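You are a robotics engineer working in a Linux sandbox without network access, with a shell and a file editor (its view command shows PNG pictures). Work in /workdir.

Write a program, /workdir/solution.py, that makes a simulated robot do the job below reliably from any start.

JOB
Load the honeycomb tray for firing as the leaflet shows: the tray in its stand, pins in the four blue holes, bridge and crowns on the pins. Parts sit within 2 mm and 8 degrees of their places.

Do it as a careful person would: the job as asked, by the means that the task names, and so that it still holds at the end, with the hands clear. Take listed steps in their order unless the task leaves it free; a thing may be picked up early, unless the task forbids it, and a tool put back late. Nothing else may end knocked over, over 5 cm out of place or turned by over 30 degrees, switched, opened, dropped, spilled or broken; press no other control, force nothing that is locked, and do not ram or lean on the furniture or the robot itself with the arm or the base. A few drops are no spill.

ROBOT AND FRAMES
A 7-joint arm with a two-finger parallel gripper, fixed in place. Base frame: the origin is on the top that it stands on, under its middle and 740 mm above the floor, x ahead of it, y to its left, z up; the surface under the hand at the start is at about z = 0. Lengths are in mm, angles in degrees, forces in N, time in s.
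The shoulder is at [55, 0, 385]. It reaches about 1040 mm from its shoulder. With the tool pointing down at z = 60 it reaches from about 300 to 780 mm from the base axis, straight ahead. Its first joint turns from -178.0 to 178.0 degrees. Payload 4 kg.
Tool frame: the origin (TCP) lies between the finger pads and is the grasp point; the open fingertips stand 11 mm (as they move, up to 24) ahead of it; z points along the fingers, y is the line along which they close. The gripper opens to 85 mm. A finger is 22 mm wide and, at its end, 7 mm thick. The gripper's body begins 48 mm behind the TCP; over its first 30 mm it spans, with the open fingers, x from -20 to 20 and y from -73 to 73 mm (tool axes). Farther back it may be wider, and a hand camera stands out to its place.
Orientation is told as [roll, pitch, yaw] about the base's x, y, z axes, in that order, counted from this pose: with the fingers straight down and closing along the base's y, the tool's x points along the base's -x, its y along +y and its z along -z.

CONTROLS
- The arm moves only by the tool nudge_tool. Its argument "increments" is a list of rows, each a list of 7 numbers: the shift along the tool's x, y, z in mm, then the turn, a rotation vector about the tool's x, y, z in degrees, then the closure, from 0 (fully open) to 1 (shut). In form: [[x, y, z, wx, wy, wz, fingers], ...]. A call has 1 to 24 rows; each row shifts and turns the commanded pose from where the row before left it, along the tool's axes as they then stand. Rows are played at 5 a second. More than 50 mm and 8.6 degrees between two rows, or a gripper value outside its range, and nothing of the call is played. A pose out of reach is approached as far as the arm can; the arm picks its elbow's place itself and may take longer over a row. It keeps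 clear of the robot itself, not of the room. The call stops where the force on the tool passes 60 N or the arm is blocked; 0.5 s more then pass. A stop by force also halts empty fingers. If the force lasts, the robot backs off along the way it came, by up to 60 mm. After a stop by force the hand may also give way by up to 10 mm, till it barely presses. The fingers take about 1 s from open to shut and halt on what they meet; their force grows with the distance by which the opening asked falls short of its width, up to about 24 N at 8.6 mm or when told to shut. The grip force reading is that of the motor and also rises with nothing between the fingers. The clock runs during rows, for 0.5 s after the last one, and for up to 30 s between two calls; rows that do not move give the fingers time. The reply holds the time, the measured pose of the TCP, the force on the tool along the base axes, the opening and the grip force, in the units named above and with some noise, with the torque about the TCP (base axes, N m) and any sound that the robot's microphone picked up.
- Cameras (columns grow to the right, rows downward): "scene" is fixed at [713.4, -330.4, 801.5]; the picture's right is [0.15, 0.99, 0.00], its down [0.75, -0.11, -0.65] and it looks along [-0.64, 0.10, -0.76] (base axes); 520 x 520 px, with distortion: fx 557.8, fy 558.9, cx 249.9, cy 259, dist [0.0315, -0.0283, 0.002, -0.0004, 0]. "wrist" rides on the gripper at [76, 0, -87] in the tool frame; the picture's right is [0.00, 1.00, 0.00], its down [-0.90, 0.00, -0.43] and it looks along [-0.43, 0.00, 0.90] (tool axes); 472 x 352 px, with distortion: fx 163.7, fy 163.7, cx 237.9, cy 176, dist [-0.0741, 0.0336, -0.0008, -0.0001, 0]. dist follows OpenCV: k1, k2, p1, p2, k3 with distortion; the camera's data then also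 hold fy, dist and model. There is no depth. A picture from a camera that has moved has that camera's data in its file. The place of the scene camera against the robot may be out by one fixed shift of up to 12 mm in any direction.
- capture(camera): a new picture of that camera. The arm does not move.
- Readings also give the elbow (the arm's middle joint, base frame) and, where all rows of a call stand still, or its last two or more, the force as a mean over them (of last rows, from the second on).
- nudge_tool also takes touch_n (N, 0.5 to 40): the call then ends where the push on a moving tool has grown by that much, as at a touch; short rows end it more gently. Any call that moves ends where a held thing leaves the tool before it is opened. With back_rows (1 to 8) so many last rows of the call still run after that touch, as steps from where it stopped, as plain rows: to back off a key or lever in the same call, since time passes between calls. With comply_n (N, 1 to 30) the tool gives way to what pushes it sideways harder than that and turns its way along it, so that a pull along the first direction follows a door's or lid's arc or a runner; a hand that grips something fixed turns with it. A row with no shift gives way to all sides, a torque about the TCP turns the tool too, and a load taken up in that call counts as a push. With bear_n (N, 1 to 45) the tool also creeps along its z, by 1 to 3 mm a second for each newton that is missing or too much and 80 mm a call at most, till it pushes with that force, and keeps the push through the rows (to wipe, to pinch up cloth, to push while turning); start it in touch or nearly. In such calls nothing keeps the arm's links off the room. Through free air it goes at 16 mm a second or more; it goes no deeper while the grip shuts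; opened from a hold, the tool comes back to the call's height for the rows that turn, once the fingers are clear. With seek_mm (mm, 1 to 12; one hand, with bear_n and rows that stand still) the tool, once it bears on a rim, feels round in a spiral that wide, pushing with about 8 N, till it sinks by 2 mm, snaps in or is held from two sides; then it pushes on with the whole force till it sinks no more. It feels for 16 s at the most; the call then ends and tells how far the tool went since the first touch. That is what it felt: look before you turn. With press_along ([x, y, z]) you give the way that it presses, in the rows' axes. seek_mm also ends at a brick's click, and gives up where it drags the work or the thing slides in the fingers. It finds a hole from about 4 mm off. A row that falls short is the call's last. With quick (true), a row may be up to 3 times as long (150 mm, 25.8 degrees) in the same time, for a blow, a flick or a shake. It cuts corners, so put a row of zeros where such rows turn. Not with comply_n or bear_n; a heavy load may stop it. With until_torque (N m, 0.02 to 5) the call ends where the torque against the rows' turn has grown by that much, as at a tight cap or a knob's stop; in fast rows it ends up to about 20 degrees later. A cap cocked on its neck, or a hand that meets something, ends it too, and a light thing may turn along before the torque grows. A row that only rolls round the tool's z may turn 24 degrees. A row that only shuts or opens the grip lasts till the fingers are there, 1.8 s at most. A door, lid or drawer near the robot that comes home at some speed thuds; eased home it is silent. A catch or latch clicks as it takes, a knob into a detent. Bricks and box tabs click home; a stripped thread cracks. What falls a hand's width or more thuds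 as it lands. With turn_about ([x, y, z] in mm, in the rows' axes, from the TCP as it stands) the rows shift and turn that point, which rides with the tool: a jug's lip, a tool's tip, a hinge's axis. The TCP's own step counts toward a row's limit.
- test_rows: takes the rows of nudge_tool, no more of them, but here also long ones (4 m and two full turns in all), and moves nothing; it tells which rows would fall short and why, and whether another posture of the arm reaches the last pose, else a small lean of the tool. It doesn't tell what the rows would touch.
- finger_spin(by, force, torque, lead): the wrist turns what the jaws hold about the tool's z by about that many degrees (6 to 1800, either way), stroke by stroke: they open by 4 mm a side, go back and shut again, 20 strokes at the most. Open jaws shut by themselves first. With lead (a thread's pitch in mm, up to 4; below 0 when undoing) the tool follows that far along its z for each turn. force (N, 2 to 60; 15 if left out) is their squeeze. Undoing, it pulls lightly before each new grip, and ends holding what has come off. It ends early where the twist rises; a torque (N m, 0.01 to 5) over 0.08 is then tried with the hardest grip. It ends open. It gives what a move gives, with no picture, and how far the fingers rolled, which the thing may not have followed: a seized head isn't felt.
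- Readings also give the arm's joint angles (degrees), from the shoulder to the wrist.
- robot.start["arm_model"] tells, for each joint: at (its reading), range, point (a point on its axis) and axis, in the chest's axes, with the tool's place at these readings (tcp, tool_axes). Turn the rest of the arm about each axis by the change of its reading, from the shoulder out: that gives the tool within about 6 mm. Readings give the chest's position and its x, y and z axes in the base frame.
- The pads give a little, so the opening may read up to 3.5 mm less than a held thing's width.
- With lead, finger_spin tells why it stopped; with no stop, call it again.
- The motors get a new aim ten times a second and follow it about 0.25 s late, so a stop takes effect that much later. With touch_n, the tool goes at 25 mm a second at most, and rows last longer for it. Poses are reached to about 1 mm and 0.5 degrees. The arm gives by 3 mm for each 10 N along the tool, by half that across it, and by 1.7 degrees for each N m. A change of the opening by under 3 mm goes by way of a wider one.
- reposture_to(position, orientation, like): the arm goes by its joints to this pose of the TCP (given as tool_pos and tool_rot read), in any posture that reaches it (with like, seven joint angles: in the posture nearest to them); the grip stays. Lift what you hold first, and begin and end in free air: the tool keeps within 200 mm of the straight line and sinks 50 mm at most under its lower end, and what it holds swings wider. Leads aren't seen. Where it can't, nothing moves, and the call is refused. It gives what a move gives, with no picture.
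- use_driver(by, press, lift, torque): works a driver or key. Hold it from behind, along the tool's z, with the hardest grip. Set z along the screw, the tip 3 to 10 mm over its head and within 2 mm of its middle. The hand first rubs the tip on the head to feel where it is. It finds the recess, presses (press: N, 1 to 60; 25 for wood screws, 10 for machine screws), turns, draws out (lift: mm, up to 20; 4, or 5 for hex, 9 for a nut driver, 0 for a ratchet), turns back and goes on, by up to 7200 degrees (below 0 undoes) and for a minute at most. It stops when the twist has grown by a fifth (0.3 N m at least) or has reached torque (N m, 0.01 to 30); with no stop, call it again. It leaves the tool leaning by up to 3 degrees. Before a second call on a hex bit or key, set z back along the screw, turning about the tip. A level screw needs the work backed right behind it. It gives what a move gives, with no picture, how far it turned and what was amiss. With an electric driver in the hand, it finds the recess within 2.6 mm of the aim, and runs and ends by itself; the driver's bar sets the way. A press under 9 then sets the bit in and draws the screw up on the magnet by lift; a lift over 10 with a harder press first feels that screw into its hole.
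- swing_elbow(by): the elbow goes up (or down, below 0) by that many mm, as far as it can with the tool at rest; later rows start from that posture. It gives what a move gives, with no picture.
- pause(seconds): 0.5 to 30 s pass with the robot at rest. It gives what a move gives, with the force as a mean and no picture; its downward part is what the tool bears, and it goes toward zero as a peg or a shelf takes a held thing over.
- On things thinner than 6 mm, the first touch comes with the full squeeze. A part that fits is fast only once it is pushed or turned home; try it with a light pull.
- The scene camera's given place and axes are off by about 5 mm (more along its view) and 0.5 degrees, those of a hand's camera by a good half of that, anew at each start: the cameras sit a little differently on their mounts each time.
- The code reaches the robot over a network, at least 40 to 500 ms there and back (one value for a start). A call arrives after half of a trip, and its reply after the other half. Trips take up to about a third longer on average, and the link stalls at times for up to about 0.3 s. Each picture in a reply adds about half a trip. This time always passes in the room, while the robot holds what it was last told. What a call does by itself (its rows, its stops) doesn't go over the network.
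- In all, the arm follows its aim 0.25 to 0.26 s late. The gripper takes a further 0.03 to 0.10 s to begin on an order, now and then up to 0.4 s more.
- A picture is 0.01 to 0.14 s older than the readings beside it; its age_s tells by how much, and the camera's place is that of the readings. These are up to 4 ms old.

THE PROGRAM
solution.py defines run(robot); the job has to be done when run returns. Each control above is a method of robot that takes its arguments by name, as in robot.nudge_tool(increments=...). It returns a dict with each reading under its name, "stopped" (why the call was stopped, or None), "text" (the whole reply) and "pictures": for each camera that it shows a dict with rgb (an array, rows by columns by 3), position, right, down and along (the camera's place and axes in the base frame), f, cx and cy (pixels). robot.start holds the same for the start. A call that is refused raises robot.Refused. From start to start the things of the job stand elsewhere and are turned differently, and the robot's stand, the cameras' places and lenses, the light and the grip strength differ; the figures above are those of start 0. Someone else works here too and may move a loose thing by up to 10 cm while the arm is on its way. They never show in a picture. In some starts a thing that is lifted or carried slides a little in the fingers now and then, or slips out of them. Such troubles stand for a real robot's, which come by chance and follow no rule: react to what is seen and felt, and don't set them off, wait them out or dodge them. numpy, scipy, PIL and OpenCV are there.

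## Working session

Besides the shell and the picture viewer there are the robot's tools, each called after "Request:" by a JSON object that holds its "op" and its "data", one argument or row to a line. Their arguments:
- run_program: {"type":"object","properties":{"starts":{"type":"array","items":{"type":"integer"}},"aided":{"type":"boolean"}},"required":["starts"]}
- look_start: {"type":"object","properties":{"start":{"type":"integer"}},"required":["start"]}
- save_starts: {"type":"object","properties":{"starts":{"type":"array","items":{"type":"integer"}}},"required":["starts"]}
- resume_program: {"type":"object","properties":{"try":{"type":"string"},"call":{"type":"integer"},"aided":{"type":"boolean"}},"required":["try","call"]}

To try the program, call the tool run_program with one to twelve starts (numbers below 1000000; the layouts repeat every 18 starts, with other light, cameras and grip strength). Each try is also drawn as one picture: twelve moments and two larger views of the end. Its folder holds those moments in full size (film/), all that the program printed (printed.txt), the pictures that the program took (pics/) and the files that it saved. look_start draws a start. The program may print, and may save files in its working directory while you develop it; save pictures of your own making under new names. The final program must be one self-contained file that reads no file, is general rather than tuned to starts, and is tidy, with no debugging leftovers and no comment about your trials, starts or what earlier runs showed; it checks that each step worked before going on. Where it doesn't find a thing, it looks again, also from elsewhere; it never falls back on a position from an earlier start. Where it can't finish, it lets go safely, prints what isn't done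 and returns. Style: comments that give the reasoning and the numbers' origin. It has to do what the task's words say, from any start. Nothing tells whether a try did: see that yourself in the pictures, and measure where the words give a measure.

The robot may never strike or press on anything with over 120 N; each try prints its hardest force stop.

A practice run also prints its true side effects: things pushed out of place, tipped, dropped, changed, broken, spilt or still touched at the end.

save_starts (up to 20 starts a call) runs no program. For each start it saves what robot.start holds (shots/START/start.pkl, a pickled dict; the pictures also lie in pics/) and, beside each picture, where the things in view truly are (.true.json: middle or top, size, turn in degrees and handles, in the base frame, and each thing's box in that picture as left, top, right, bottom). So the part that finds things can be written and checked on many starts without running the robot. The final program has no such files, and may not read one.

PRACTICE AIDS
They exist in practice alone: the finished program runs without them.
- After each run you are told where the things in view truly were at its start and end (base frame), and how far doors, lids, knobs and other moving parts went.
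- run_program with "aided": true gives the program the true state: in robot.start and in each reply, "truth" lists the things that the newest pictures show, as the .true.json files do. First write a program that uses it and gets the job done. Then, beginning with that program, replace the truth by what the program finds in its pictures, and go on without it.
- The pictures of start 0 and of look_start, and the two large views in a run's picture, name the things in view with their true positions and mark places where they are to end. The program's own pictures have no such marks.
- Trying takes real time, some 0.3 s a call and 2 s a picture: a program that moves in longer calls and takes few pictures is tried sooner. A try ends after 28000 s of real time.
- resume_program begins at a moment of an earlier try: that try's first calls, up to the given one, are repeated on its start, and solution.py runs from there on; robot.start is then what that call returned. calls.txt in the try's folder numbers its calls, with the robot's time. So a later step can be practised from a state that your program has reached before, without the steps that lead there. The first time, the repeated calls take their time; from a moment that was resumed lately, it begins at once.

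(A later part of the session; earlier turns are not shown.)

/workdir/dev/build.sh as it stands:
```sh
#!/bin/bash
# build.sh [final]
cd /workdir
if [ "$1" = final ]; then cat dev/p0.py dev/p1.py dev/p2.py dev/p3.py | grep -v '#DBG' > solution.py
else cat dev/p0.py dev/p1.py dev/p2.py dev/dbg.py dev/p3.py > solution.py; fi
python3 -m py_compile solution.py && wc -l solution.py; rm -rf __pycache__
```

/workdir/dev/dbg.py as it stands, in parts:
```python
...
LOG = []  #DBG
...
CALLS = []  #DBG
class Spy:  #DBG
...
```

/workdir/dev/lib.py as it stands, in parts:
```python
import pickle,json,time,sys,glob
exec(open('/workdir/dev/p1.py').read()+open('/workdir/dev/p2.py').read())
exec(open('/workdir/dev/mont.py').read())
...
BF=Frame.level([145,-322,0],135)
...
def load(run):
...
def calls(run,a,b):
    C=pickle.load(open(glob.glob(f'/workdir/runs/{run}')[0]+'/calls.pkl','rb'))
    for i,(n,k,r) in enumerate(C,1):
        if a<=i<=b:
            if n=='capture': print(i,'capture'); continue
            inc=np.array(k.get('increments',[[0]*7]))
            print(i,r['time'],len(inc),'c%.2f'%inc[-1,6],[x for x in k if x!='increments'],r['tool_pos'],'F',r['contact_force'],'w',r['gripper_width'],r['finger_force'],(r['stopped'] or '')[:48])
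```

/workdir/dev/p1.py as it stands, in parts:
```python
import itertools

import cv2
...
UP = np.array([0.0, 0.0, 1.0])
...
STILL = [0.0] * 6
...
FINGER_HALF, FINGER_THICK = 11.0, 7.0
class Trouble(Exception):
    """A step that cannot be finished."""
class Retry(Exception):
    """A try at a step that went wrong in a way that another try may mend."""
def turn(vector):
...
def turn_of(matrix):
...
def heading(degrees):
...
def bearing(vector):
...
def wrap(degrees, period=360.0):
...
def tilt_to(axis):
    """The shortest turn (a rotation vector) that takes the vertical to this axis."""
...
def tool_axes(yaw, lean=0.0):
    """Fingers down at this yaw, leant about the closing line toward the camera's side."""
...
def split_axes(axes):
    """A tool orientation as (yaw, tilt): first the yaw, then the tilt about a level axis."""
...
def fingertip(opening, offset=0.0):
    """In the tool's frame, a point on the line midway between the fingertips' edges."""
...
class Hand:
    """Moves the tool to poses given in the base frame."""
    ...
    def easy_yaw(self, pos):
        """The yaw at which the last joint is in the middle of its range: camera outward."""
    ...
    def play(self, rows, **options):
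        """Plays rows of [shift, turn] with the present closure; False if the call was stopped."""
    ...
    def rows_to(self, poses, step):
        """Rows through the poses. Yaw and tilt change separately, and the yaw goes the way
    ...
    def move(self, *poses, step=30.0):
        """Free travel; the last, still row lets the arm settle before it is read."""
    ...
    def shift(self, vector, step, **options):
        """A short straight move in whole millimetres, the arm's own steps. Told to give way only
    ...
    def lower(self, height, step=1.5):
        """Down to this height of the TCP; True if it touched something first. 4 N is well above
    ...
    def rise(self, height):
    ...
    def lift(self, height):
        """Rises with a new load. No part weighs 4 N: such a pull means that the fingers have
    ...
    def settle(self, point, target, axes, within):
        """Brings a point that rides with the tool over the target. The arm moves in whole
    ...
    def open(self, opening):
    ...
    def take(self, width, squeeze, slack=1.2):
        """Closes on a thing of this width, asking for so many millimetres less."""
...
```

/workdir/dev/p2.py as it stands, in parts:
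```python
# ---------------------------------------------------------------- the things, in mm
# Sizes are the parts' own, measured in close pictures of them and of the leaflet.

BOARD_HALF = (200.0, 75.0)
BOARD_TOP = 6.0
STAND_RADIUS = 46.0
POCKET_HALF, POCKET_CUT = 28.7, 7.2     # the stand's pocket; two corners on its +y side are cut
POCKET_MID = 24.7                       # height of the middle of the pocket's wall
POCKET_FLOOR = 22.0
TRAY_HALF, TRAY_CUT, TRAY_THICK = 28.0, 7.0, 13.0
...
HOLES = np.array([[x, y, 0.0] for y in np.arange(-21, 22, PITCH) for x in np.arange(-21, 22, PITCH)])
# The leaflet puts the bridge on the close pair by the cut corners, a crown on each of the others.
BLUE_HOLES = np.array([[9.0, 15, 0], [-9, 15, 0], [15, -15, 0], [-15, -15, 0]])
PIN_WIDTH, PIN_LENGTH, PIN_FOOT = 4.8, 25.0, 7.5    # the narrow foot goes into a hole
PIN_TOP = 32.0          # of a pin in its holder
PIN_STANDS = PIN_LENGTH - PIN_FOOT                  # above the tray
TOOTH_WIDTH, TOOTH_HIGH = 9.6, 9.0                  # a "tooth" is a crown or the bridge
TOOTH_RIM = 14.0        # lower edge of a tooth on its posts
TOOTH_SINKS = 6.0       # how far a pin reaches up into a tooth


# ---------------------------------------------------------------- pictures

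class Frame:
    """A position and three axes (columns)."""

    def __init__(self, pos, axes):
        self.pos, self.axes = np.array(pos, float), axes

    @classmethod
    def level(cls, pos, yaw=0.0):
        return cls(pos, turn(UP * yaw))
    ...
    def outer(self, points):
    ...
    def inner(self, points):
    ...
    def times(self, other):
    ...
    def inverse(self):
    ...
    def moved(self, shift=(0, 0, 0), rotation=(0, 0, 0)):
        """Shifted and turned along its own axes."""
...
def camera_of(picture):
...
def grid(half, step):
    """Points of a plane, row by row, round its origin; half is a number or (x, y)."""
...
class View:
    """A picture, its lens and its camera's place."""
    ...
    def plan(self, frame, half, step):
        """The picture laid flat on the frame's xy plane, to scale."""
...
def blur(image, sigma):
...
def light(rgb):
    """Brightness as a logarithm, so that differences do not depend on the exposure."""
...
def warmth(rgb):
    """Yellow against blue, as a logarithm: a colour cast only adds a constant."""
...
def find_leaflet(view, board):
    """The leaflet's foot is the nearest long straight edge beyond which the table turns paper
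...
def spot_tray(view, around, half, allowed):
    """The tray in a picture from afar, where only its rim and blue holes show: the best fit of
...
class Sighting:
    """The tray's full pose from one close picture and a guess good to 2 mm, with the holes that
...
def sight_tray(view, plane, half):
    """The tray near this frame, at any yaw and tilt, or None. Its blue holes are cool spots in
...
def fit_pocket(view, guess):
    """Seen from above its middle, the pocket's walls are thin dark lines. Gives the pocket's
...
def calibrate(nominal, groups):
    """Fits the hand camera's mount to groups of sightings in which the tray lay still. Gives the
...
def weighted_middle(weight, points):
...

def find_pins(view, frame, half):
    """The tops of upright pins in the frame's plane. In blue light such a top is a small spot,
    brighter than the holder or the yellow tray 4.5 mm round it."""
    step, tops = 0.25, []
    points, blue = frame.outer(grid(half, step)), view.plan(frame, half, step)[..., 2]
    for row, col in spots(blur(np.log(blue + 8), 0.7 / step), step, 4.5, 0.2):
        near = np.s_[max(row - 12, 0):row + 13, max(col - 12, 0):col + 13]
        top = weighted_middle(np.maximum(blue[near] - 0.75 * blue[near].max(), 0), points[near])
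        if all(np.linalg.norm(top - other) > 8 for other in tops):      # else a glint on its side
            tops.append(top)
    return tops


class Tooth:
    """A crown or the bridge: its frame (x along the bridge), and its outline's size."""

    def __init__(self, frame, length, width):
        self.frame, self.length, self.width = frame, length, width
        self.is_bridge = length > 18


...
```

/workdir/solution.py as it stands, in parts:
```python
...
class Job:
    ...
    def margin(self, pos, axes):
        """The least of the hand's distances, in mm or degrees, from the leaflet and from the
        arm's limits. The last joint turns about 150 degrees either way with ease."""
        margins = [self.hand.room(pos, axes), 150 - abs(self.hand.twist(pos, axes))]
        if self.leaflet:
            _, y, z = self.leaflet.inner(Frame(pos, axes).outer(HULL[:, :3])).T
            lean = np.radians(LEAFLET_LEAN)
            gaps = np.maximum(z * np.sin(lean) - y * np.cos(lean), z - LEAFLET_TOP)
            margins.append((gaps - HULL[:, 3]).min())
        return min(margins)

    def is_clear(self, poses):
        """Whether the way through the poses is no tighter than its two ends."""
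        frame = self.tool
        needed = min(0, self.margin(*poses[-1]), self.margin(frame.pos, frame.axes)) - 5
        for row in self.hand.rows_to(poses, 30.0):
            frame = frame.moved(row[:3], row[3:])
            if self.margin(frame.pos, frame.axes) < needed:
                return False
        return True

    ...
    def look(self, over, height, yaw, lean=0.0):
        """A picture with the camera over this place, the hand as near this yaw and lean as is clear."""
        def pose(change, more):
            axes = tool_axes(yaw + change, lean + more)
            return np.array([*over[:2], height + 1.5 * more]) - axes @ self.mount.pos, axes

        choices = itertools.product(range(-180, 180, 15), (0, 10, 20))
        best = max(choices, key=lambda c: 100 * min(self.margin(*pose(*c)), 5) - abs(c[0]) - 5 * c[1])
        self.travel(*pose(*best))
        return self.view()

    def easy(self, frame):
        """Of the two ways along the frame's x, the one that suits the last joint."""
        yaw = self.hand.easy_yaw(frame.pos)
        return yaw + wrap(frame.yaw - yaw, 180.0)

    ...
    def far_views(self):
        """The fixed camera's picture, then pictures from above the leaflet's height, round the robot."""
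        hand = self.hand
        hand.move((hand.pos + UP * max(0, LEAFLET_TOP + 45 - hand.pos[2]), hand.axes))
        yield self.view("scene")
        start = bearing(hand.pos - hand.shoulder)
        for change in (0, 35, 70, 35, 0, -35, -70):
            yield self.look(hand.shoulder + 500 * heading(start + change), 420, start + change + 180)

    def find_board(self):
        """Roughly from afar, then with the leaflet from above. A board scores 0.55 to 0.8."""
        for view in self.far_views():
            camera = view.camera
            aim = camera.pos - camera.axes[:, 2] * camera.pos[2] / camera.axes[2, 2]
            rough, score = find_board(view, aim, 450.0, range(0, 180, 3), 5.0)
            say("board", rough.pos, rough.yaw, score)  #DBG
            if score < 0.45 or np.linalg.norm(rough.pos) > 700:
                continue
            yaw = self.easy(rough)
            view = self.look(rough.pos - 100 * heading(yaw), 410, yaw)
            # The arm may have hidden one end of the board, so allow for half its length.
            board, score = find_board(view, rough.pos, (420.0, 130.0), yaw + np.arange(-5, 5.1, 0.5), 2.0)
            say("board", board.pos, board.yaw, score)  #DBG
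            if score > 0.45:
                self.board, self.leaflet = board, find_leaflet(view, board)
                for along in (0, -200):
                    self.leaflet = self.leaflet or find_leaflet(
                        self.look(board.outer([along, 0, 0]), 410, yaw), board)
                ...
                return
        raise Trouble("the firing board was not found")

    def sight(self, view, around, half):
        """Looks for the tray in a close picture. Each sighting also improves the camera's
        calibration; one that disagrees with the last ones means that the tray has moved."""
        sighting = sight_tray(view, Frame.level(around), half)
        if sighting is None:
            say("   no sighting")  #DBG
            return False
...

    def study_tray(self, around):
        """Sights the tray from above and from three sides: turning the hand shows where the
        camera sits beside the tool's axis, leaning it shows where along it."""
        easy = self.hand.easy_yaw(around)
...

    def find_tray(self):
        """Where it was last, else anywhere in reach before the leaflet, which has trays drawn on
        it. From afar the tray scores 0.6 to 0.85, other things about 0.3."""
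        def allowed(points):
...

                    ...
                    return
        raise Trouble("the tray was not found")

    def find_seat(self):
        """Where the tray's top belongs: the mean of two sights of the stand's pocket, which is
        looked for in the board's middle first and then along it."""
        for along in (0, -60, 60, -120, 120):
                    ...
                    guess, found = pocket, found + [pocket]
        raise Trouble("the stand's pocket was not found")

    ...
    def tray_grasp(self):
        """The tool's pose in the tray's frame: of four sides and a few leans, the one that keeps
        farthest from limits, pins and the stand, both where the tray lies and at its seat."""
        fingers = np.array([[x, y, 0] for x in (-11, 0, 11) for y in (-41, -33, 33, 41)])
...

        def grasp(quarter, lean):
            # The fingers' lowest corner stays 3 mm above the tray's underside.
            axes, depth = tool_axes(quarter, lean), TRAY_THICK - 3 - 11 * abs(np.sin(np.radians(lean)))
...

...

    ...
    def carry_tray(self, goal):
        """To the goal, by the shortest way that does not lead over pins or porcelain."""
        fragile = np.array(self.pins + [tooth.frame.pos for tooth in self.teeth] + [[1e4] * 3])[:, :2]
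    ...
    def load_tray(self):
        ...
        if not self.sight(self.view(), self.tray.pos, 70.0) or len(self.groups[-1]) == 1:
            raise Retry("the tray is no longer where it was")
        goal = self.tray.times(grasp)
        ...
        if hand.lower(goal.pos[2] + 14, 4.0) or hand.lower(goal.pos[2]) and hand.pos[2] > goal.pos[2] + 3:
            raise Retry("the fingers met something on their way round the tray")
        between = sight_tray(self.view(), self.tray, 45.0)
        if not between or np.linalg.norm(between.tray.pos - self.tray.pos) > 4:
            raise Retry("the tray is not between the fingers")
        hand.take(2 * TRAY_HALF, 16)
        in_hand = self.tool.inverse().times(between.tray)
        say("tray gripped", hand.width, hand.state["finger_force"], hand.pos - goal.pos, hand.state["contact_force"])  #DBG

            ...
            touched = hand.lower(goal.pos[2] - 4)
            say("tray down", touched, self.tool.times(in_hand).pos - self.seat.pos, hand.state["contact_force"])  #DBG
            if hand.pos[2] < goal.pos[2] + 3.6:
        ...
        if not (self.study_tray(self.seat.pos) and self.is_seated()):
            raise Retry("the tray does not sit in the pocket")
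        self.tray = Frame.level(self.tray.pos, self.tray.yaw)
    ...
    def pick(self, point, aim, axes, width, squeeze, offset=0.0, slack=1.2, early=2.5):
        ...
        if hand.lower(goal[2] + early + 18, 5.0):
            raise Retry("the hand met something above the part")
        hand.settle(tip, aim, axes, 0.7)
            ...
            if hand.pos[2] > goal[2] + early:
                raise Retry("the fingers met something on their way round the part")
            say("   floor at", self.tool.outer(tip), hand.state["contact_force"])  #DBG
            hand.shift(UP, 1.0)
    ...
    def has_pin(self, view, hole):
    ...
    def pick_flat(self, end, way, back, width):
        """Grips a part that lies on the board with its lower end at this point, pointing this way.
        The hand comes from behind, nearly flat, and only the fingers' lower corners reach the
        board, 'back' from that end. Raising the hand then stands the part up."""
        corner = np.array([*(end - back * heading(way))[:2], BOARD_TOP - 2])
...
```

```bash
cd /workdir; cp -r dev dev_bak2; python3 - <<'E'
p=open('dev/p1.py').read()
p=p.replace("import itertools\n","import collections\nimport contextlib\nimport itertools\n")
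open('dev/p1.py','w').write(p)

p=open('dev/p2.py').read()
old=p[p.index("# The leaflet puts the bridge"):p.index("# ---------------------------------------------------------------- pictures")]
p=p.replace(old,'''BLUE_HOLES = np.array([[9.0, 15, 0], [-9, 15, 0], [15, -15, 0], [-15, -15, 0]])

# A "tooth" is a crown or the bridge. A crown's length lies across the board, on its post and on
# its pin; the bridge's lies along it.
Kind = collections.namedtuple("Kind", "name length width")
PIN, CROWN, BRIDGE = Kind("pin", 25.0, 4.8), Kind("crown", 9.6, 8.0), Kind("bridge", 26.0, 9.8)
PIN_FOOT = 7.5                          # the narrow end, which goes into a hole
PIN_STANDS = PIN.length - PIN_FOOT      # above the tray
PIN_TOP = 32.0                          # of a pin in its socket
TOOTH_HIGH = 9.0
TOOTH_RIM = 14.0                        # lower edge of a tooth on its posts
TOOTH_SINKS = 6.0                       # how far a pin reaches up into a tooth

# The leaflet's steps after the tray, each with its blue holes: four pins, the bridge on the close
# pair by the cut corners, and a crown on each of the others.
LOADS = [(PIN, [0]), (PIN, [1]), (PIN, [2]), (PIN, [3]), (BRIDGE, [0, 1]), (CROWN, [2]), (CROWN, [3])]


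''')
p=p.replace("def find_pins(view","def find_pin_tops(view")
p=p[:p.index("class Tooth:")]+'''def has_pin(view, tray, hole):
    """Whether a pin's top shows over this hole. A pin leans by up to 1.5 mm in its hole."""
    top = tray.moved(hole + UP * PIN_STANDS)
    return any(np.linalg.norm(pin - top.pos) < 2.5 for pin in find_pin_tops(view, top, 9.0))


def has_tooth(view, tray, hole):
    """Whether a tooth hides the pin in this hole. Porcelain is about 0.05 less warm than the
    tray; a bare pin or a blue hole is 0.2 less."""
    plain = np.median(warmth(view.plan(tray, 24.0, 0.5)))
    over = warmth(view.plan(tray.moved(hole + UP * PIN_STANDS), (3.0, 3.5), 0.5))
    return np.percentile(over, 15) > plain - 0.12


def find_shapes(level, frame, half, step, least):
    """The patches of a plan in which the level tops 'least', if they lie whole within it. Gives
    for each its frame (x along its length), its length, its width and its level summed over it."""
    points, shapes = grid(half, step), []
    count, labels, stats, _ = cv2.connectedComponentsWithStats((level > least).astype(np.uint8))
    for label in range(1, count):
        left, top, wide, high, area = stats[label]
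        if min(left, top, level.shape[1] - left - wide, level.shape[0] - top - high) < 1 or area * step ** 2 < 12:
            continue
        inside = labels == label
        # The outline runs at about half the patch's own level, however bright that is.
        weight = np.clip(level / np.percentile(level[inside], 75), 0.3, 0.6) - 0.3
        weight *= cv2.dilate(inside.astype(np.uint8), np.ones((5, 5)))
        middle = weighted_middle(weight, points)
        spread = (points - middle)[..., :2]
        sizes, ways = np.linalg.eigh(weighted_middle(weight, spread[..., None] * spread[..., None, :]))
        width, length = np.sqrt(13 * sizes)              # 12 for a rectangle, 16 for an ellipse
        yaw = wrap(bearing(ways[:, 1]), 180.0)
        shapes.append((frame.moved(middle, UP * yaw), length, width, level[inside].sum() * step ** 2))
    return shapes


def find_on_board(view, frame, half, kind):
    """Frames of the teeth or lying pins of this kind whose middles are in the frame's plane. Against
    the blue-grey board porcelain is yellow, and a pin is bright in blue. Both measures are linear
    in the colours, so that blur does not shift the outline."""
    step = 0.25
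    rgb = view.plan(frame, half, step)
    rgb /= np.median(rgb.reshape(-1, 3), 0)
    level, least = (rgb[..., 2] - 1, 0.3) if kind is PIN else (rgb[..., :2].mean(-1) - rgb[..., 2], 0.15)
    return [part for part, length, width, _ in find_shapes(blur(level, 0.5 / step), frame, half, step, least)
            if abs(length - kind.length) < 4.5 and abs(width - kind.width) < 3]


def find_new(before, after, frame, half):
    """What has turned brighter or warmer between two pictures from one place, as (amount, frame).
    Blurring by 2 mm first takes out the tray's holes, which shift a little between pictures."""
    step = 0.5
    old, new = (blur(np.log(view.plan(frame, half, step) + 8), 2 / step) for view in (before, after))
    gain = new - old - np.median(new - old, (0, 1))
    level = np.maximum(gain.max(-1), 1.5 * (gain[..., 0] - gain[..., 2]))
    return [(amount, part) for part, _, _, amount in find_shapes(level, frame, half, step, 0.12)]


def pin_way(view, pin):
    """The bearing of a lying pin's foot. 7 mm from the middle, that end is 3 mm wide, the other 4.3."""
    ends = [view.plan(pin.moved([x, 0, 0]), (1.5, 3.5), 0.25)[..., 2].mean() for x in (7.5, -7.5)]
    return pin.yaw + 180.0 * np.argmin(ends)


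def tooth_way(view, tooth, kind, any_way):
    """The bearing from a lying tooth's cusps to its rim, or None if it stands upright. From above,
    an upright tooth has grooves all round its middle, a lying one a single notch between its cusps,
    and one on its cusps a dark hollow; any way suits that, as long as it is across a bridge."""
    step = 0.25
    units = [tooth.moved([x, 0, 3]) for x in ((9, -9) if kind is BRIDGE else (0,))]
    turns = np.array([90, 270]) if kind is BRIDGE else np.arange(0, 360, 5)
    points = grid(6.0, step)
    radius = np.linalg.norm(points, axis=-1)
    top = np.mean([light(view.plan(unit_, 6.0, step)) for unit_ in units], 0)
    hollow = top[abs(radius - 3.25) < 0.25].mean() - top[radius < 1.5].mean()
    dark = cv2.morphologyEx(top, cv2.MORPH_BLACKHAT, cv2.getStructuringElement(cv2.MORPH_ELLIPSE, (15, 15)))
    grooves = min(dark[(radius < 3) & (points @ heading(side) > 0.8)].mean() for side in range(0, 360, 15))
    say("   stance hollow", hollow, "grooves", 100 * grooves)  #DBG
    if hollow > 0.3:
        return min(tooth.yaw + turns, key=lambda way: abs(wrap(way - any_way)))
    if grooves > 0.007:
        return None

    def notch(angle):
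        strip = np.mean([light(view.plan(unit_.moved(2.9 * heading(angle), UP * angle), (1.25, 2.625), step))
                         for unit_ in units], 0)
        return cv2.morphologyEx(strip, cv2.MORPH_BLACKHAT, np.ones((15, 1)))[6:-6].mean()

    return tooth.yaw + max(turns, key=notch) + 180.0
'''
open('dev/p2.py','w').write(p)
E
cat > dev/p3.py <<'E'


# ---------------------------------------------------------------- the job

# Spheres (x, y, z, radius) round the open fingers, the gripper, the camera and the wrist.
HULL = np.array([[0, 42, 0, 20], [0, -42, 0, 20], [0, 48, -58, 30], [0, -48, -58, 30],
                 [0, 0, -110, 50], [78, 0, -97, 34], [0, 0, -200, 60], [0, 0, -300, 70]], float)
LEAFLET_LEAN, LEAFLET_TOP = 27.0, 275.0
CARRY = 95.0            # height of the TCP between places: a held pin clears the loaded tray by 6 mm
CLOSE = 185.0           # height of the camera for close pictures, which puts the TCP just above CARRY
STRIPS = (0, -105, 105, -210)   # along the board, the middles of the strips that one close picture covers
FLAT = 70.0             # the lean at which the gripper's 75 mm body still clears the board by 10 mm
TRIES = 8


class Job:
    def __init__(self, robot):
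        self.robot, self.hand = robot, Hand(robot)
        self.nominal = self.tool.inverse().times(camera_of(robot.start["pictures"]["wrist"]))
        self.mount, self.groups = self.nominal, []      # the camera's calibration, and what gave it
        self.leaflet = self.board = self.tray = self.seat = None
        self.holders = {PIN: [], CROWN: [], BRIDGE: []}  # where the small parts were found
        self.before = {}                                # by strip, a picture with no fallen part in it
        self.seated, self.missing = False, list(LOADS)

    @property
    def tool(self):
        return Frame(self.hand.pos, self.hand.axes)

    # ------------------------------------------------------------ moving and looking

    def margin(self, pos, axes):
        """The least of the hand's distances, in mm or degrees, from the leaflet and from the
        arm's limits. The last joint turns about 150 degrees either way with ease."""
        margins = [self.hand.room(pos, axes), 150 - abs(self.hand.twist(pos, axes))]
        if self.leaflet:
            _, y, z = self.leaflet.inner(Frame(pos, axes).outer(HULL[:, :3])).T
            lean = np.radians(LEAFLET_LEAN)
            gaps = np.maximum(z * np.sin(lean) - y * np.cos(lean), z - LEAFLET_TOP)
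            margins.append((gaps - HULL[:, 3]).min())
        return min(margins)

    def gap(self, points, floor):
        """The least level distance from the points to anything that stands above this height."""
        things = [(self.hand.shoulder, 110.0), (self.seat.pos - UP * TRAY_THICK, STAND_RADIUS)]
        things += [(pin.pos, 7.0) for pin in self.holders[PIN]]
        things += [(tooth.pos - UP * TOOTH_HIGH / 2, kind.length / 2)
                   for kind in (CROWN, BRIDGE) for tooth in self.holders[kind]]
        if self.seated:
            things += [(point, 11.0) for point in self.tray.outer(grid(28.5, 19.0)).reshape(-1, 3)]
            things += [(self.tray.outer(BLUE_HOLES[hole] + UP * PIN_STANDS), kind.width / 2)
                       for kind, holes in LOADS if (kind, holes) not in self.missing for hole in holes]
        return min(np.linalg.norm((points - top)[..., :2], axis=-1).min() - radius
                   for top, radius in things if top[2] > floor + 2)

    def is_clear(self, poses):
        """Whether the way through the poses is no tighter than its two ends."""
        frame = self.tool
        needed = min(0, self.margin(*poses[-1]), self.margin(frame.pos, frame.axes)) - 5
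        for row in self.hand.rows_to(poses, 30.0):
            frame = frame.moved(row[:3], row[3:])
            if self.margin(frame.pos, frame.axes) < needed:
                return False
        return True

    def travel(self, pos, axes):
        """To this pose, but no lower than CARRY: straight if that is clear, else by way of the
        board's middle, where the hand has room to turn."""
        self.hand.rise(CARRY)
        pos = np.array([*pos[:2], max(pos[2], CARRY)])
        way = [(pos, axes)]
        if self.board and not self.is_clear(way):
            hub = np.array([*self.board.pos[:2], max(pos[2], self.hand.pos[2], 130)])
            way = [(hub, self.hand.axes), (hub, axes), (pos, axes)]
        self.hand.move(*way)

    def view(self, camera="wrist"):
        picture = self.robot.capture(camera=camera)["pictures"][camera]
        if camera == "scene":
            return View(picture)
        LOG.append((sys._getframe(2 if sys._getframe(1).f_code.co_name == "look" else 1).f_code.co_name, picture, dict(self.hand.state, call=len(CALLS), truth=CALLS[-1][2].get("truth")), self.mount.pos, self.mount.axes))  #DBG
        return View(picture, self.tool.times(self.mount), self.tool)

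    def look(self, over, height, yaw, lean=0.0):
        """A picture with the camera over this place, the hand as near this yaw and lean as is clear."""
        def pose(change, more):
            axes = tool_axes(yaw + change, lean + more)
            return np.array([*over[:2], height + 1.5 * more]) - axes @ self.mount.pos, axes

        choices = itertools.product(range(-180, 180, 15), (0, 10, 20))
        pos, axes = pose(*max(choices, key=lambda c: 100 * min(self.margin(*pose(*c)), 5) - abs(c[0]) - 5 * c[1]))
        self.travel(pos, axes)
        if pos[2] < CARRY - 5:
            self.hand.move((pos, axes))
        return self.view()

    def easy(self, frame):
        """Of the two ways along the frame's x, the one that suits the last joint."""
        yaw = self.hand.easy_yaw(frame.pos)
        return yaw + wrap(frame.yaw - yaw, 180.0)

    # ------------------------------------------------------------ finding things

    def far_views(self):
        """The fixed camera's picture, then pictures from above the leaflet's height, round the robot."""
        hand = self.hand
        hand.move((hand.pos + UP * max(0, LEAFLET_TOP + 45 - hand.pos[2]), hand.axes))
        yield self.view("scene")
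        start = bearing(hand.pos - hand.shoulder)
        for change in (0, 35, 70, 35, 0, -35, -70):
            yield self.look(hand.shoulder + 500 * heading(start + change), 420, start + change + 180)

    def find_board(self):
        """Roughly from afar, then with the leaflet from above. The whole board scores 0.55 to 0.8."""
        for view in self.far_views():
            camera = view.camera
            aim = camera.pos - camera.axes[:, 2] * camera.pos[2] / camera.axes[2, 2]
            rough, score = find_board(view, aim, 450.0, range(0, 180, 3), 5.0)
            say("board", rough.pos, rough.yaw, score)  #DBG
            if score < 0.45 or np.linalg.norm(rough.pos) > 700:
                continue
            yaw = self.easy(rough)
            view = self.look(rough.pos - 100 * heading(yaw), 410, yaw)
            # The arm may have hidden one end of the board, so allow for half its length.
            board, score = find_board(view, rough.pos, (420.0, 130.0), yaw + np.arange(-5, 5.1, 0.5), 2.0)
            say("board", board.pos, board.yaw, score)  #DBG
            if score > 0.45:
                self.board, self.leaflet = board, find_leaflet(view, board)
                for along in (0, -200):
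                    self.leaflet = self.leaflet or find_leaflet(
                        self.look(board.outer([along, 0, 0]), 410, yaw), board)
                say("leaflet", self.leaflet and (board.inner(self.leaflet.pos), self.leaflet.yaw))  #DBG
                return
        raise Trouble("the firing board was not found")

    def sight(self, view, around, half):
        """Looks for the tray in a close picture. Each sighting also improves the camera's
        calibration; one that disagrees with the last ones means that the tray has moved."""
        sighting = sight_tray(view, Frame.level(around), half)
        if sighting is None:
            say("   no sighting")  #DBG
            return False
        agrees = bool(self.groups) and np.linalg.norm(sighting.tray.pos - self.groups[-1][-1].tray.pos) < 14
        if agrees:
            groups = self.groups[:-1] + [self.groups[-1] + [sighting]]
            mount, tray, agrees = calibrate(self.nominal, groups)
        if not agrees:
            groups = [group for group in self.groups if len(group) > 1] + [[sighting]]
            mount, tray, _ = calibrate(self.nominal, groups)
        self.groups, self.mount, self.tray = groups, mount, tray
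        say("   mount", [len(g) for g in groups], self.mount.pos, turn_of(self.nominal.axes.T @ self.mount.axes), "tray",  #DBG
            self.tray.pos, self.tray.yaw, tilt_to(self.tray.axes[:, 2]))  #DBG
        return True

    def study_tray(self, around):
        """Sights the tray from above and from three sides: turning the hand shows where the
        camera sits beside the tool's axis, leaning it shows where along it."""
        easy = self.hand.easy_yaw(around)
        if not self.sight(self.look(around - 40 * heading(easy), CLOSE + 20, easy), around, 110.0):
            return False
        for change, lean, back in ((100, 0, 0), (-100, 0, 0), (0, 25, 110)):
            over = self.tray.pos - back * heading(easy + change)
            self.sight(self.look(over, CLOSE - lean, easy + change, lean), self.tray.pos, 70.0)
        return len(self.groups[-1]) >= 3

    def find_tray(self):
        """Where it was last, else anywhere in reach before the leaflet, which has trays drawn on
        it. From afar the tray scores 0.55 to 0.85, other things about 0.3."""
        def allowed(points):
            inside = np.linalg.norm(points, axis=-1) < 760
            return inside & (self.leaflet.inner(points)[..., 1] < 0) if self.leaflet else inside

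        if self.tray and self.study_tray(self.tray.pos):
            return
        for x, y in ((-100, 0), (-200, -120), (50, -120), (-200, 80)):
            over = self.board.outer([x, y, 0])
            for camera in ("wrist", "scene"):
                view = self.look(over, 410, self.board.yaw) if camera == "wrist" else self.view(camera)
                around, likeness = spot_tray(view, self.board.outer([-60, 0, 0]), 340.0, allowed)
                say("tray?", camera, around, likeness)  #DBG
                if likeness > 0.4 and self.study_tray(around):
                    return
        raise Trouble("the tray was not found")

    def find_seat(self):
        """Where the tray's top belongs: the mean of two sights of the stand's pocket, which is
        looked for in the board's middle first and then along it."""
        for along in (0, -60, 60, -120, 120):
            guess, found = Frame.level([*self.board.outer([along, 0, 0])[:2], POCKET_MID], self.board.yaw), []
            for change in (0, 90, -60):
                pocket = fit_pocket(self.look(guess.pos, CLOSE, self.board.yaw + change), guess)
                say("   pocket", pocket and (pocket.pos, pocket.yaw, np.array(pocket.info)))  #DBG
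                if pocket is None and not found and change:
                    break
                for other in found if pocket else []:
                    if np.linalg.norm(pocket.pos - other.pos) < 2 and abs(wrap(pocket.yaw - other.yaw)) < 2:
                        middle = (pocket.pos + other.pos)[:2] / 2
                        return Frame.level([*middle, POCKET_FLOOR + TRAY_THICK],
                                           other.yaw + wrap(pocket.yaw - other.yaw) / 2)
                if pocket:
                    guess, found = pocket, found + [pocket]
        raise Trouble("the stand's pocket was not found")

    def find_holders(self):
        """Scans the board, on both sides of the stand, for the small parts in their holders, and
        scans it again from other places if any is lacking."""
        for along in (110, -105, -165, 80, 130, -75, -135):
            over = self.board.outer([along, 0, 0])
            view = self.look(over, CLOSE, self.board.yaw)
            teeth, tops = (Frame.level([*over[:2], z], self.board.yaw) for z in (TOOTH_RIM + TOOTH_HIGH / 2, PIN_TOP))
            found = [(kind, part) for kind in (BRIDGE, CROWN) for part in find_on_board(view, teeth, (70, 65), kind)]
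            found += [(PIN, Frame.level(top)) for top in find_pin_tops(view, tops, (50, 65))]
            for kind, part in found:
                taken = [other.pos for parts in self.holders.values() for other in parts]
                if (all(np.linalg.norm((part.pos - other)[:2]) > 15 for other in taken)
                        and np.linalg.norm((part.pos - self.seat.pos)[:2]) > STAND_RADIUS + 10
                        and np.all(abs(self.board.inner(part.pos)[:2]) < np.subtract(BOARD_HALF, 8))):
                    self.holders[kind].append(part)
            if all(len(parts) >= sum(k is kind for k, _ in LOADS) for kind, parts in self.holders.items()):
                break
        say("holders", *[(k.name, [BF.inner(p.pos) for p in parts]) for k, parts in self.holders.items()])  #DBG

    # ------------------------------------------------------------ the tray

    def tray_grasp(self):
        """The tool's pose in the tray's frame: of four sides and a few leans, the one that keeps
        farthest from limits, pins and the stand, both where the tray lies and at its seat."""
        fingers = np.array([[x, y, 0] for x in (-FINGER_HALF, 0, FINGER_HALF) for y in (-41, -33, 33, 41)])

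        def grasp(quarter, lean):
            # The fingers' lowest corner stays 3 mm above the tray's underside.
            axes, depth = tool_axes(quarter, lean), TRAY_THICK - 3 - FINGER_HALF * abs(np.sin(np.radians(lean)))
            return Frame(-UP * depth - axes @ fingertip(2 * TRAY_HALF), axes)

        def worth(choice):
            here, there = (frame.times(grasp(*choice)) for frame in (self.tray, self.seat))
            least = min(self.margin(here.pos, here.axes), self.margin(there.pos, there.axes),
                        self.gap(here.outer(fingers), self.tray.pos[2] - TRAY_THICK))
            return min(least, 10) - 0.3 * abs(choice[1]) - abs(self.hand.twist(there.pos, there.axes)) / 100

        choice = max(itertools.product((0, 90, 180, 270), (0, 8, -8, 16, -16)), key=worth)
        say("grasp", choice, worth(choice))  #DBG
        return grasp(*choice)

    def carry_tray(self, goal):
        """To the goal, by the shortest way that does not lead over pins or porcelain."""
        fragile = np.array([part.pos[:2] for parts in self.holders.values() for part in parts]).reshape(-1, 2)
        start = self.hand.pos

        def cost(via):
            total = 0.0
            for a, b in ((start, via), (via, goal.pos)):
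                gaps = np.linalg.norm(np.linspace(a, b, 20)[:, None, :2] - fragile, axis=2).min(1, initial=48)
                total += np.linalg.norm(b - a) * (1 + (48 - gaps).mean() / 4)
            return total

        vias = [np.array([*p[:2], goal.pos[2]]) for p in self.board.outer(grid((260, 160), 20)).reshape(-1, 3)]
        tilt = split_axes(goal.axes)[1]
        twist = (self.hand.twist(start, self.hand.axes) + self.hand.twist(goal.pos, goal.axes)) / 2
        for via in sorted(vias + [(start + goal.pos) / 2], key=cost)[:40]:
            way = [(via, turn(tilt) @ tool_axes(self.hand.easy_yaw(via) + twist)), (goal.pos, goal.axes)]
            if self.is_clear(way):
                return self.hand.move(*way, step=20.0)
        self.travel(goal.pos, goal.axes)

    def is_in_pocket(self):
        """Only in the pocket does the tray lie level at this height, and its cut corners let it in
        only one way round. On the pocket's wall it would be 5 mm higher, or tilted by 5 degrees."""
        off, tilt = self.tray.pos[2] - POCKET_FLOOR - TRAY_THICK, np.linalg.norm(tilt_to(self.tray.axes[:, 2]))
        say("seated?", self.seat and self.seat.inner(self.tray.pos), tilt)  #DBG
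        return abs(off) < 2 and tilt < 2.5

    def move_tray(self):
        """Takes the tray, which has just been sighted, and lowers it into the pocket."""
        hand, grasp = self.hand, self.tray_grasp()
        goal = self.tray.times(grasp)
        hand.open(2 * TRAY_HALF + 12)
        self.travel(goal.pos, goal.axes)
        # Someone may have moved it meanwhile: look from over it, and again with the fingers round it.
        if not self.sight(self.view(), self.tray.pos, 70.0) or len(self.groups[-1]) == 1:
            raise Retry("the tray is no longer where it was")
        goal = self.tray.times(grasp)
        hand.settle(np.zeros(3), goal.pos, goal.axes, 1.0)
        if hand.lower(goal.pos[2] + 14, 4.0) or hand.lower(goal.pos[2]) and hand.pos[2] > goal.pos[2] + 3:
            raise Retry("the fingers met something on their way round the tray")
        between = sight_tray(self.view(), self.tray, 45.0)
        if not between or np.linalg.norm(between.tray.pos - self.tray.pos) > 4:
            raise Retry("the tray is not between the fingers")
        hand.take(2 * TRAY_HALF, 16)
        in_hand = self.tool.inverse().times(between.tray)
        say("tray gripped", hand.width, hand.state["finger_force"], hand.pos - goal.pos, hand.state["contact_force"])  #DBG

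        # Carried with its underside 12 mm above the pins; it may slide, so it is measured on arrival.
        goal = self.seat.moved(UP * (PIN_TOP + 12 - POCKET_FLOOR)).times(in_hand.inverse())
        try:
            hand.lift(goal.pos[2])
            self.carry_tray(goal)
        finally:
            self.tray = self.tool.times(in_hand)        # if it slips out, the search begins here
        held = sight_tray(self.view(), self.tray, 45.0)
        if held:
            say("in hand", in_hand.pos, self.tool.inverse().times(held.tray).pos)  #DBG
            in_hand = self.tool.inverse().times(held.tray)
        goal, underside = self.seat.times(in_hand.inverse()), in_hand.outer(-UP * TRAY_THICK)
        hand.settle(underside, self.seat.pos, goal.axes, 1.0)
        hand.lower(goal.pos[2] + 8, 4.0)
        # The pocket is 5 mm deep with 0.7 mm of play. The fingertips meet its wall with the tray
        # 3 mm in, and it sinks the rest when they open.
        for miss in ((0, 0), (0.7, 0), (-0.7, 0), (0, 0.7), (0, -0.7)):
            hand.rise(goal.pos[2] + 8)
            hand.settle(underside, self.seat.outer([*miss, 0]), goal.axes, 0.4)
            hand.lower(goal.pos[2] - 4)
            say("tray down", self.tool.times(in_hand).pos - self.seat.pos, hand.state["contact_force"])  #DBG
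            if hand.pos[2] < goal.pos[2] + 3.6:
                break
        hand.open(2 * TRAY_HALF + 12)
        self.tray = self.tool.times(in_hand)

    def load_tray(self):
        self.find_tray()
        if not self.is_in_pocket():
            # A tray that lies on the stand hides the pocket; then the last sight of it has to do.
            if not self.seat or np.linalg.norm((self.tray.pos - self.seat.pos)[:2]) > 2 * TRAY_HALF + 10:
                self.seat = self.find_seat()
            if not any(self.holders.values()):
                self.find_holders()
            self.move_tray()
            self.find_tray()
            if not self.is_in_pocket():
                raise Retry("the tray does not sit in the pocket")
        self.tray = self.seat = Frame.level(self.tray.pos, self.tray.yaw)
        self.before = {along: self.look_at_strip(along) for along in STRIPS}
        self.seated = True

    # ------------------------------------------------------------ handling small parts

    def pick(self, point, aim, axes, width, squeeze, offset=0.0, slack=1.2, early=2.5):
        """Brings the fingertips, at this offset from their middle, down to the aim, or until they
        touch no more than 'early' above it; grips and lifts. Gives the part's point in the tool's
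        frame, where the fingers have centred it between them."""
        hand, tip = self.hand, fingertip(width, offset)
        goal = aim - axes @ tip
        hand.open(width + 8)
        self.travel(goal, axes)
        if hand.lower(goal[2] + 26, 5.0):
            raise Retry("the hand met something above the part")
        hand.settle(tip, aim, axes, 0.7)
        if hand.lower(goal[2], 2.0):
            say("   floor at", self.tool.outer(tip), hand.state["contact_force"])  #DBG
            if hand.pos[2] > goal[2] + early:
                raise Retry("the fingers met something on their way round the part")
            hand.shift(UP, 1.0)
        hand.take(width, squeeze, slack)
        in_hand = self.tool.inner(point)
        say("gripped", hand.width, hand.state["finger_force"], in_hand, hand.pos[2] - goal[2], hand.state["contact_force"])  #DBG
        hand.lift(CARRY)
        return in_hand * [1, 0, 1]

    def put(self, in_hand, target, axes, depth):
        """Lowers the held point through the target, where it enters, by about 'depth', and lets go.
        Stopped at the entry, it has missed by a hair or has slid down in the fingers. The first
        touch often nudges the loose pin or tray into line; if not, feeling round finds the way."""
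        hand = self.hand
        goal = target - axes @ in_hand
        self.travel(goal, axes)
        hand.settle(in_hand, target, axes, 0.8)
        if hand.lower(goal[2] + 3, 3.0):
            hand.rise(hand.pos[2] + 3)
        hand.settle(in_hand, target, axes, 0.45)
        say("over", self.tool.outer(in_hand) - target)  #DBG
        for _ in range(2):
            hand.lower(goal[2] - depth - 3)
            say("down", self.tool.outer(in_hand) - target, hand.state["contact_force"], hand.width)  #DBG
            if hand.pos[2] < goal[2] - depth + 2:
                break
        else:
            hand.play([STILL] * 3, bear_n=4, seek_mm=2.5, press_along=[float(v) for v in hand.axes.T @ -UP])
            say("seek", self.tool.outer(in_hand) - target, hand.state["contact_force"])  #DBG
        hand.open(hand.width + 7)

    def lay(self, in_hand, point, axes):
        """Sets the held part down on the board, with its point over this one."""
        hand = self.hand
        goal = point - axes @ in_hand
        self.travel(goal, axes)
        if not hand.lower(goal[2] + 12, 5.0):
            hand.lower(goal[2] - 12)
        say("   laid", self.tool.outer(in_hand) - point, hand.state["contact_force"])  #DBG
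        hand.shift(UP, 1.0)
        hand.open(hand.width + 8)

    def let_go(self):
        """Sets down whatever the fingers hold, opens them and rises clear."""
        hand = self.hand
        if hand.holding:
            with contextlib.suppress(Retry):
                hand.lower(0.0, 3.0)
        hand.open(hand.width + 8)
        hand.rise(CARRY)

    # ------------------------------------------------------------ parts that have fallen

    def look_at_strip(self, along):
        return self.look(self.seat.pos + along * heading(self.board.yaw), CLOSE + 10, self.board.yaw)

    def floor_at(self, point):
        """The height to which the fingers may go down round a part at this place. Near the board's
        edge that is the table's; touch then finds the board."""
        posts = [tooth.pos for tooth in self.holders[CROWN] + self.holders[BRIDGE]]
        if abs(self.tray.inner(point)[:2]).max() < POCKET_HALF + 2:
            return self.tray.pos[2]
        if np.linalg.norm((point - self.seat.pos)[:2]) < STAND_RADIUS:
            return POCKET_FLOOR
        if any(np.linalg.norm((point - post)[:2]) < 5 for post in posts):
            return TOOTH_RIM - 1.5
        return BOARD_TOP if np.all(abs(self.board.inner(point)[:2]) < np.subtract(BOARD_HALF, 6)) else 0.0

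    def find_fallen(self):
        """The greatest novelty on the board and the table round it, or None. A fallen part amounts
        to 15 or more; noise and shifted shadows stay under 8."""
        found = []
        for along, before in self.before.items():
            view = self.look_at_strip(along)
            eye = view.camera.pos
            plane = Frame.level([*(self.seat.pos + along * heading(self.board.yaw))[:2], BOARD_TOP + 4], self.board.yaw)
            for amount, part in find_new(before, view, plane, (76.0, 230.0)):
                # Along its line of sight, it lies on the first thing that the line meets.
                for floor in (self.tray.pos[2], POCKET_FLOOR, BOARD_TOP, 0.0):
                    pos = eye + (part.pos - eye) * (eye[2] - floor - 4) / (eye[2] - plane.pos[2])
                    if self.floor_at(pos) >= floor:
                        break
                say("   new", along, amount, BF.inner(pos), part.yaw)  #DBG
                if amount > 10 and abs(plane.inner(pos)[0]) < 58 and not (self.leaflet and self.leaflet.inner(pos)[1] > 0):
                    found.append((amount, Frame(pos, part.axes)))
        return max(found, key=lambda pair: pair[0], default=(0, None))[1]

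    def clear_spot(self):
        """The place on the board with the most room for a hand that lies nearly flat, its fingers
        along the frame's x. Lying flat, the hand turns only half as far before the last joint stops."""
        def room(spot):
            poses = [(spot.pos + UP * 20, tool_axes(spot.yaw + 180, lean)) for lean in (0, -FLAT)]
            under = spot.outer([[back, 0, 0] for back in range(-240, 1, 30)])
            return min(self.gap(under, BOARD_TOP), 100 - abs(self.hand.twist(*poses[0])),
                       *(self.margin(*pose) for pose in poses))

        points = self.board.outer(grid(np.subtract(BOARD_HALF, 25), 25.0)).reshape(-1, 3)
        return max((Frame.level(point, self.board.yaw + 180 + yaw) for point in points for yaw in range(-90, 91, 15)),
                   key=room)

    def bring(self, part, kind, spot, swing):
        """Takes a part from where it lies, by the grasp with the most room round the fingers, and
        lays it on the spot, turned by 'swing'."""
        floor = self.floor_at(part.pos)
        point = np.array([*part.pos[:2], floor])

        def span(angle):
            return kind.width if angle % 180 == 0 and kind is not CROWN else kind.length

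        def worth(choice):
            angle, offset, lean = choice
            axes, side = tool_axes(part.yaw + angle, lean), span(angle) / 2 + 4
            fingers = np.array([[x - offset, y, 0] for x in np.linspace(-FINGER_HALF, FINGER_HALF, 5)
                                for y in (-side - FINGER_THICK, -side, side, side + FINGER_THICK)])
            margins = self.margin(point + UP * 24, axes), self.margin(spot.pos + UP * 24, turn(UP * swing) @ axes)
            return (min(self.gap(point + fingers @ axes.T, floor), *margins, 4)
                    - 0.1 * abs(offset) - 0.05 * lean - 0.1 * span(angle) - abs(self.hand.twist(point, axes)) / 1000)

        # A leaning hand, needed close to the robot, reaches the floor with one corner only.
        holds = [(0, 0), (-4, 0), (4, 0), (-8, 0), (8, 0), (8, 8), (8, 16), (8, 24)]
        angle, offset, lean = max(((angle, *hold) for angle in range(0, 360, 30 if kind is CROWN else 90)
                                   for hold in holds), key=worth)
        say("bring", BF.inner(point), angle, offset, lean, worth((angle, offset, lean)), "swing", swing)  #DBG
        axes, width = tool_axes(part.yaw + angle, lean), span(angle)
        in_hand = self.pick(point, point - UP * 1.5, axes, width, width, offset, slack=width - 2, early=18.0)
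        self.lay(in_hand, spot.pos, turn(UP * swing) @ axes)

    def pick_flat(self, end, way, back, width):
        """Grips a part that lies on the board with its lower end at this point, pointing this way.
        The hand comes from behind, nearly flat, and only a corner of the fingers reaches the
        board, 'back' from that end. Raising the hand then stands the part up."""
        corner = np.array([*(end - back * heading(way))[:2], BOARD_TOP - 2])
        return self.pick(end, corner, tool_axes(way + 180, -FLAT), width, 9, -FINGER_HALF, slack=2.0, early=4.5)

    def recover(self, kind, part):
        """Brings a fallen part to the clear spot and turns it there until it can be loaded: a tooth
        upright, a pin with its foot pointing along the spot's x. Gives its frame."""
        spot = self.clear_spot()
        say("spot", BF.inner(spot.pos), spot.yaw, self.hand.twist(spot.pos, tool_axes(spot.yaw + 180)))  #DBG
        if np.linalg.norm((part.pos - spot.pos)[:2]) > 12:
            self.bring(part, kind, spot, 0.0)
        # A tooth on its cusps takes two quarter turns, each perhaps after a swing; allow twice that.
        for _ in range(9):
            view = self.look(spot.pos, CLOSE - 45, spot.yaw + 180)
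            parts = find_on_board(view, spot.moved(UP * min(kind.width, TOOTH_HIGH) / 2), 36.0, kind)
            if not parts:
                raise Retry(f"the {kind.name} is not on the spot where it was laid")
            part = min(parts, key=lambda part: np.linalg.norm(part.pos - spot.pos))
            way = pin_way(view, part) if kind is PIN else tooth_way(view, part, kind, spot.yaw)
            say("on spot", spot.inner(part.pos), part.yaw, way, [(t["yaw"], t["tilt"]) for t in CALLS[-1][2].get("truth") or [] if np.linalg.norm(part.pos - t["centre"]) < 6])  #DBG
            if way is None:
                return part
            swing = wrap(spot.yaw - way)
            if abs(swing) > 15 or np.linalg.norm(part.pos - spot.pos) > 12:
                self.bring(part, kind, spot, swing)
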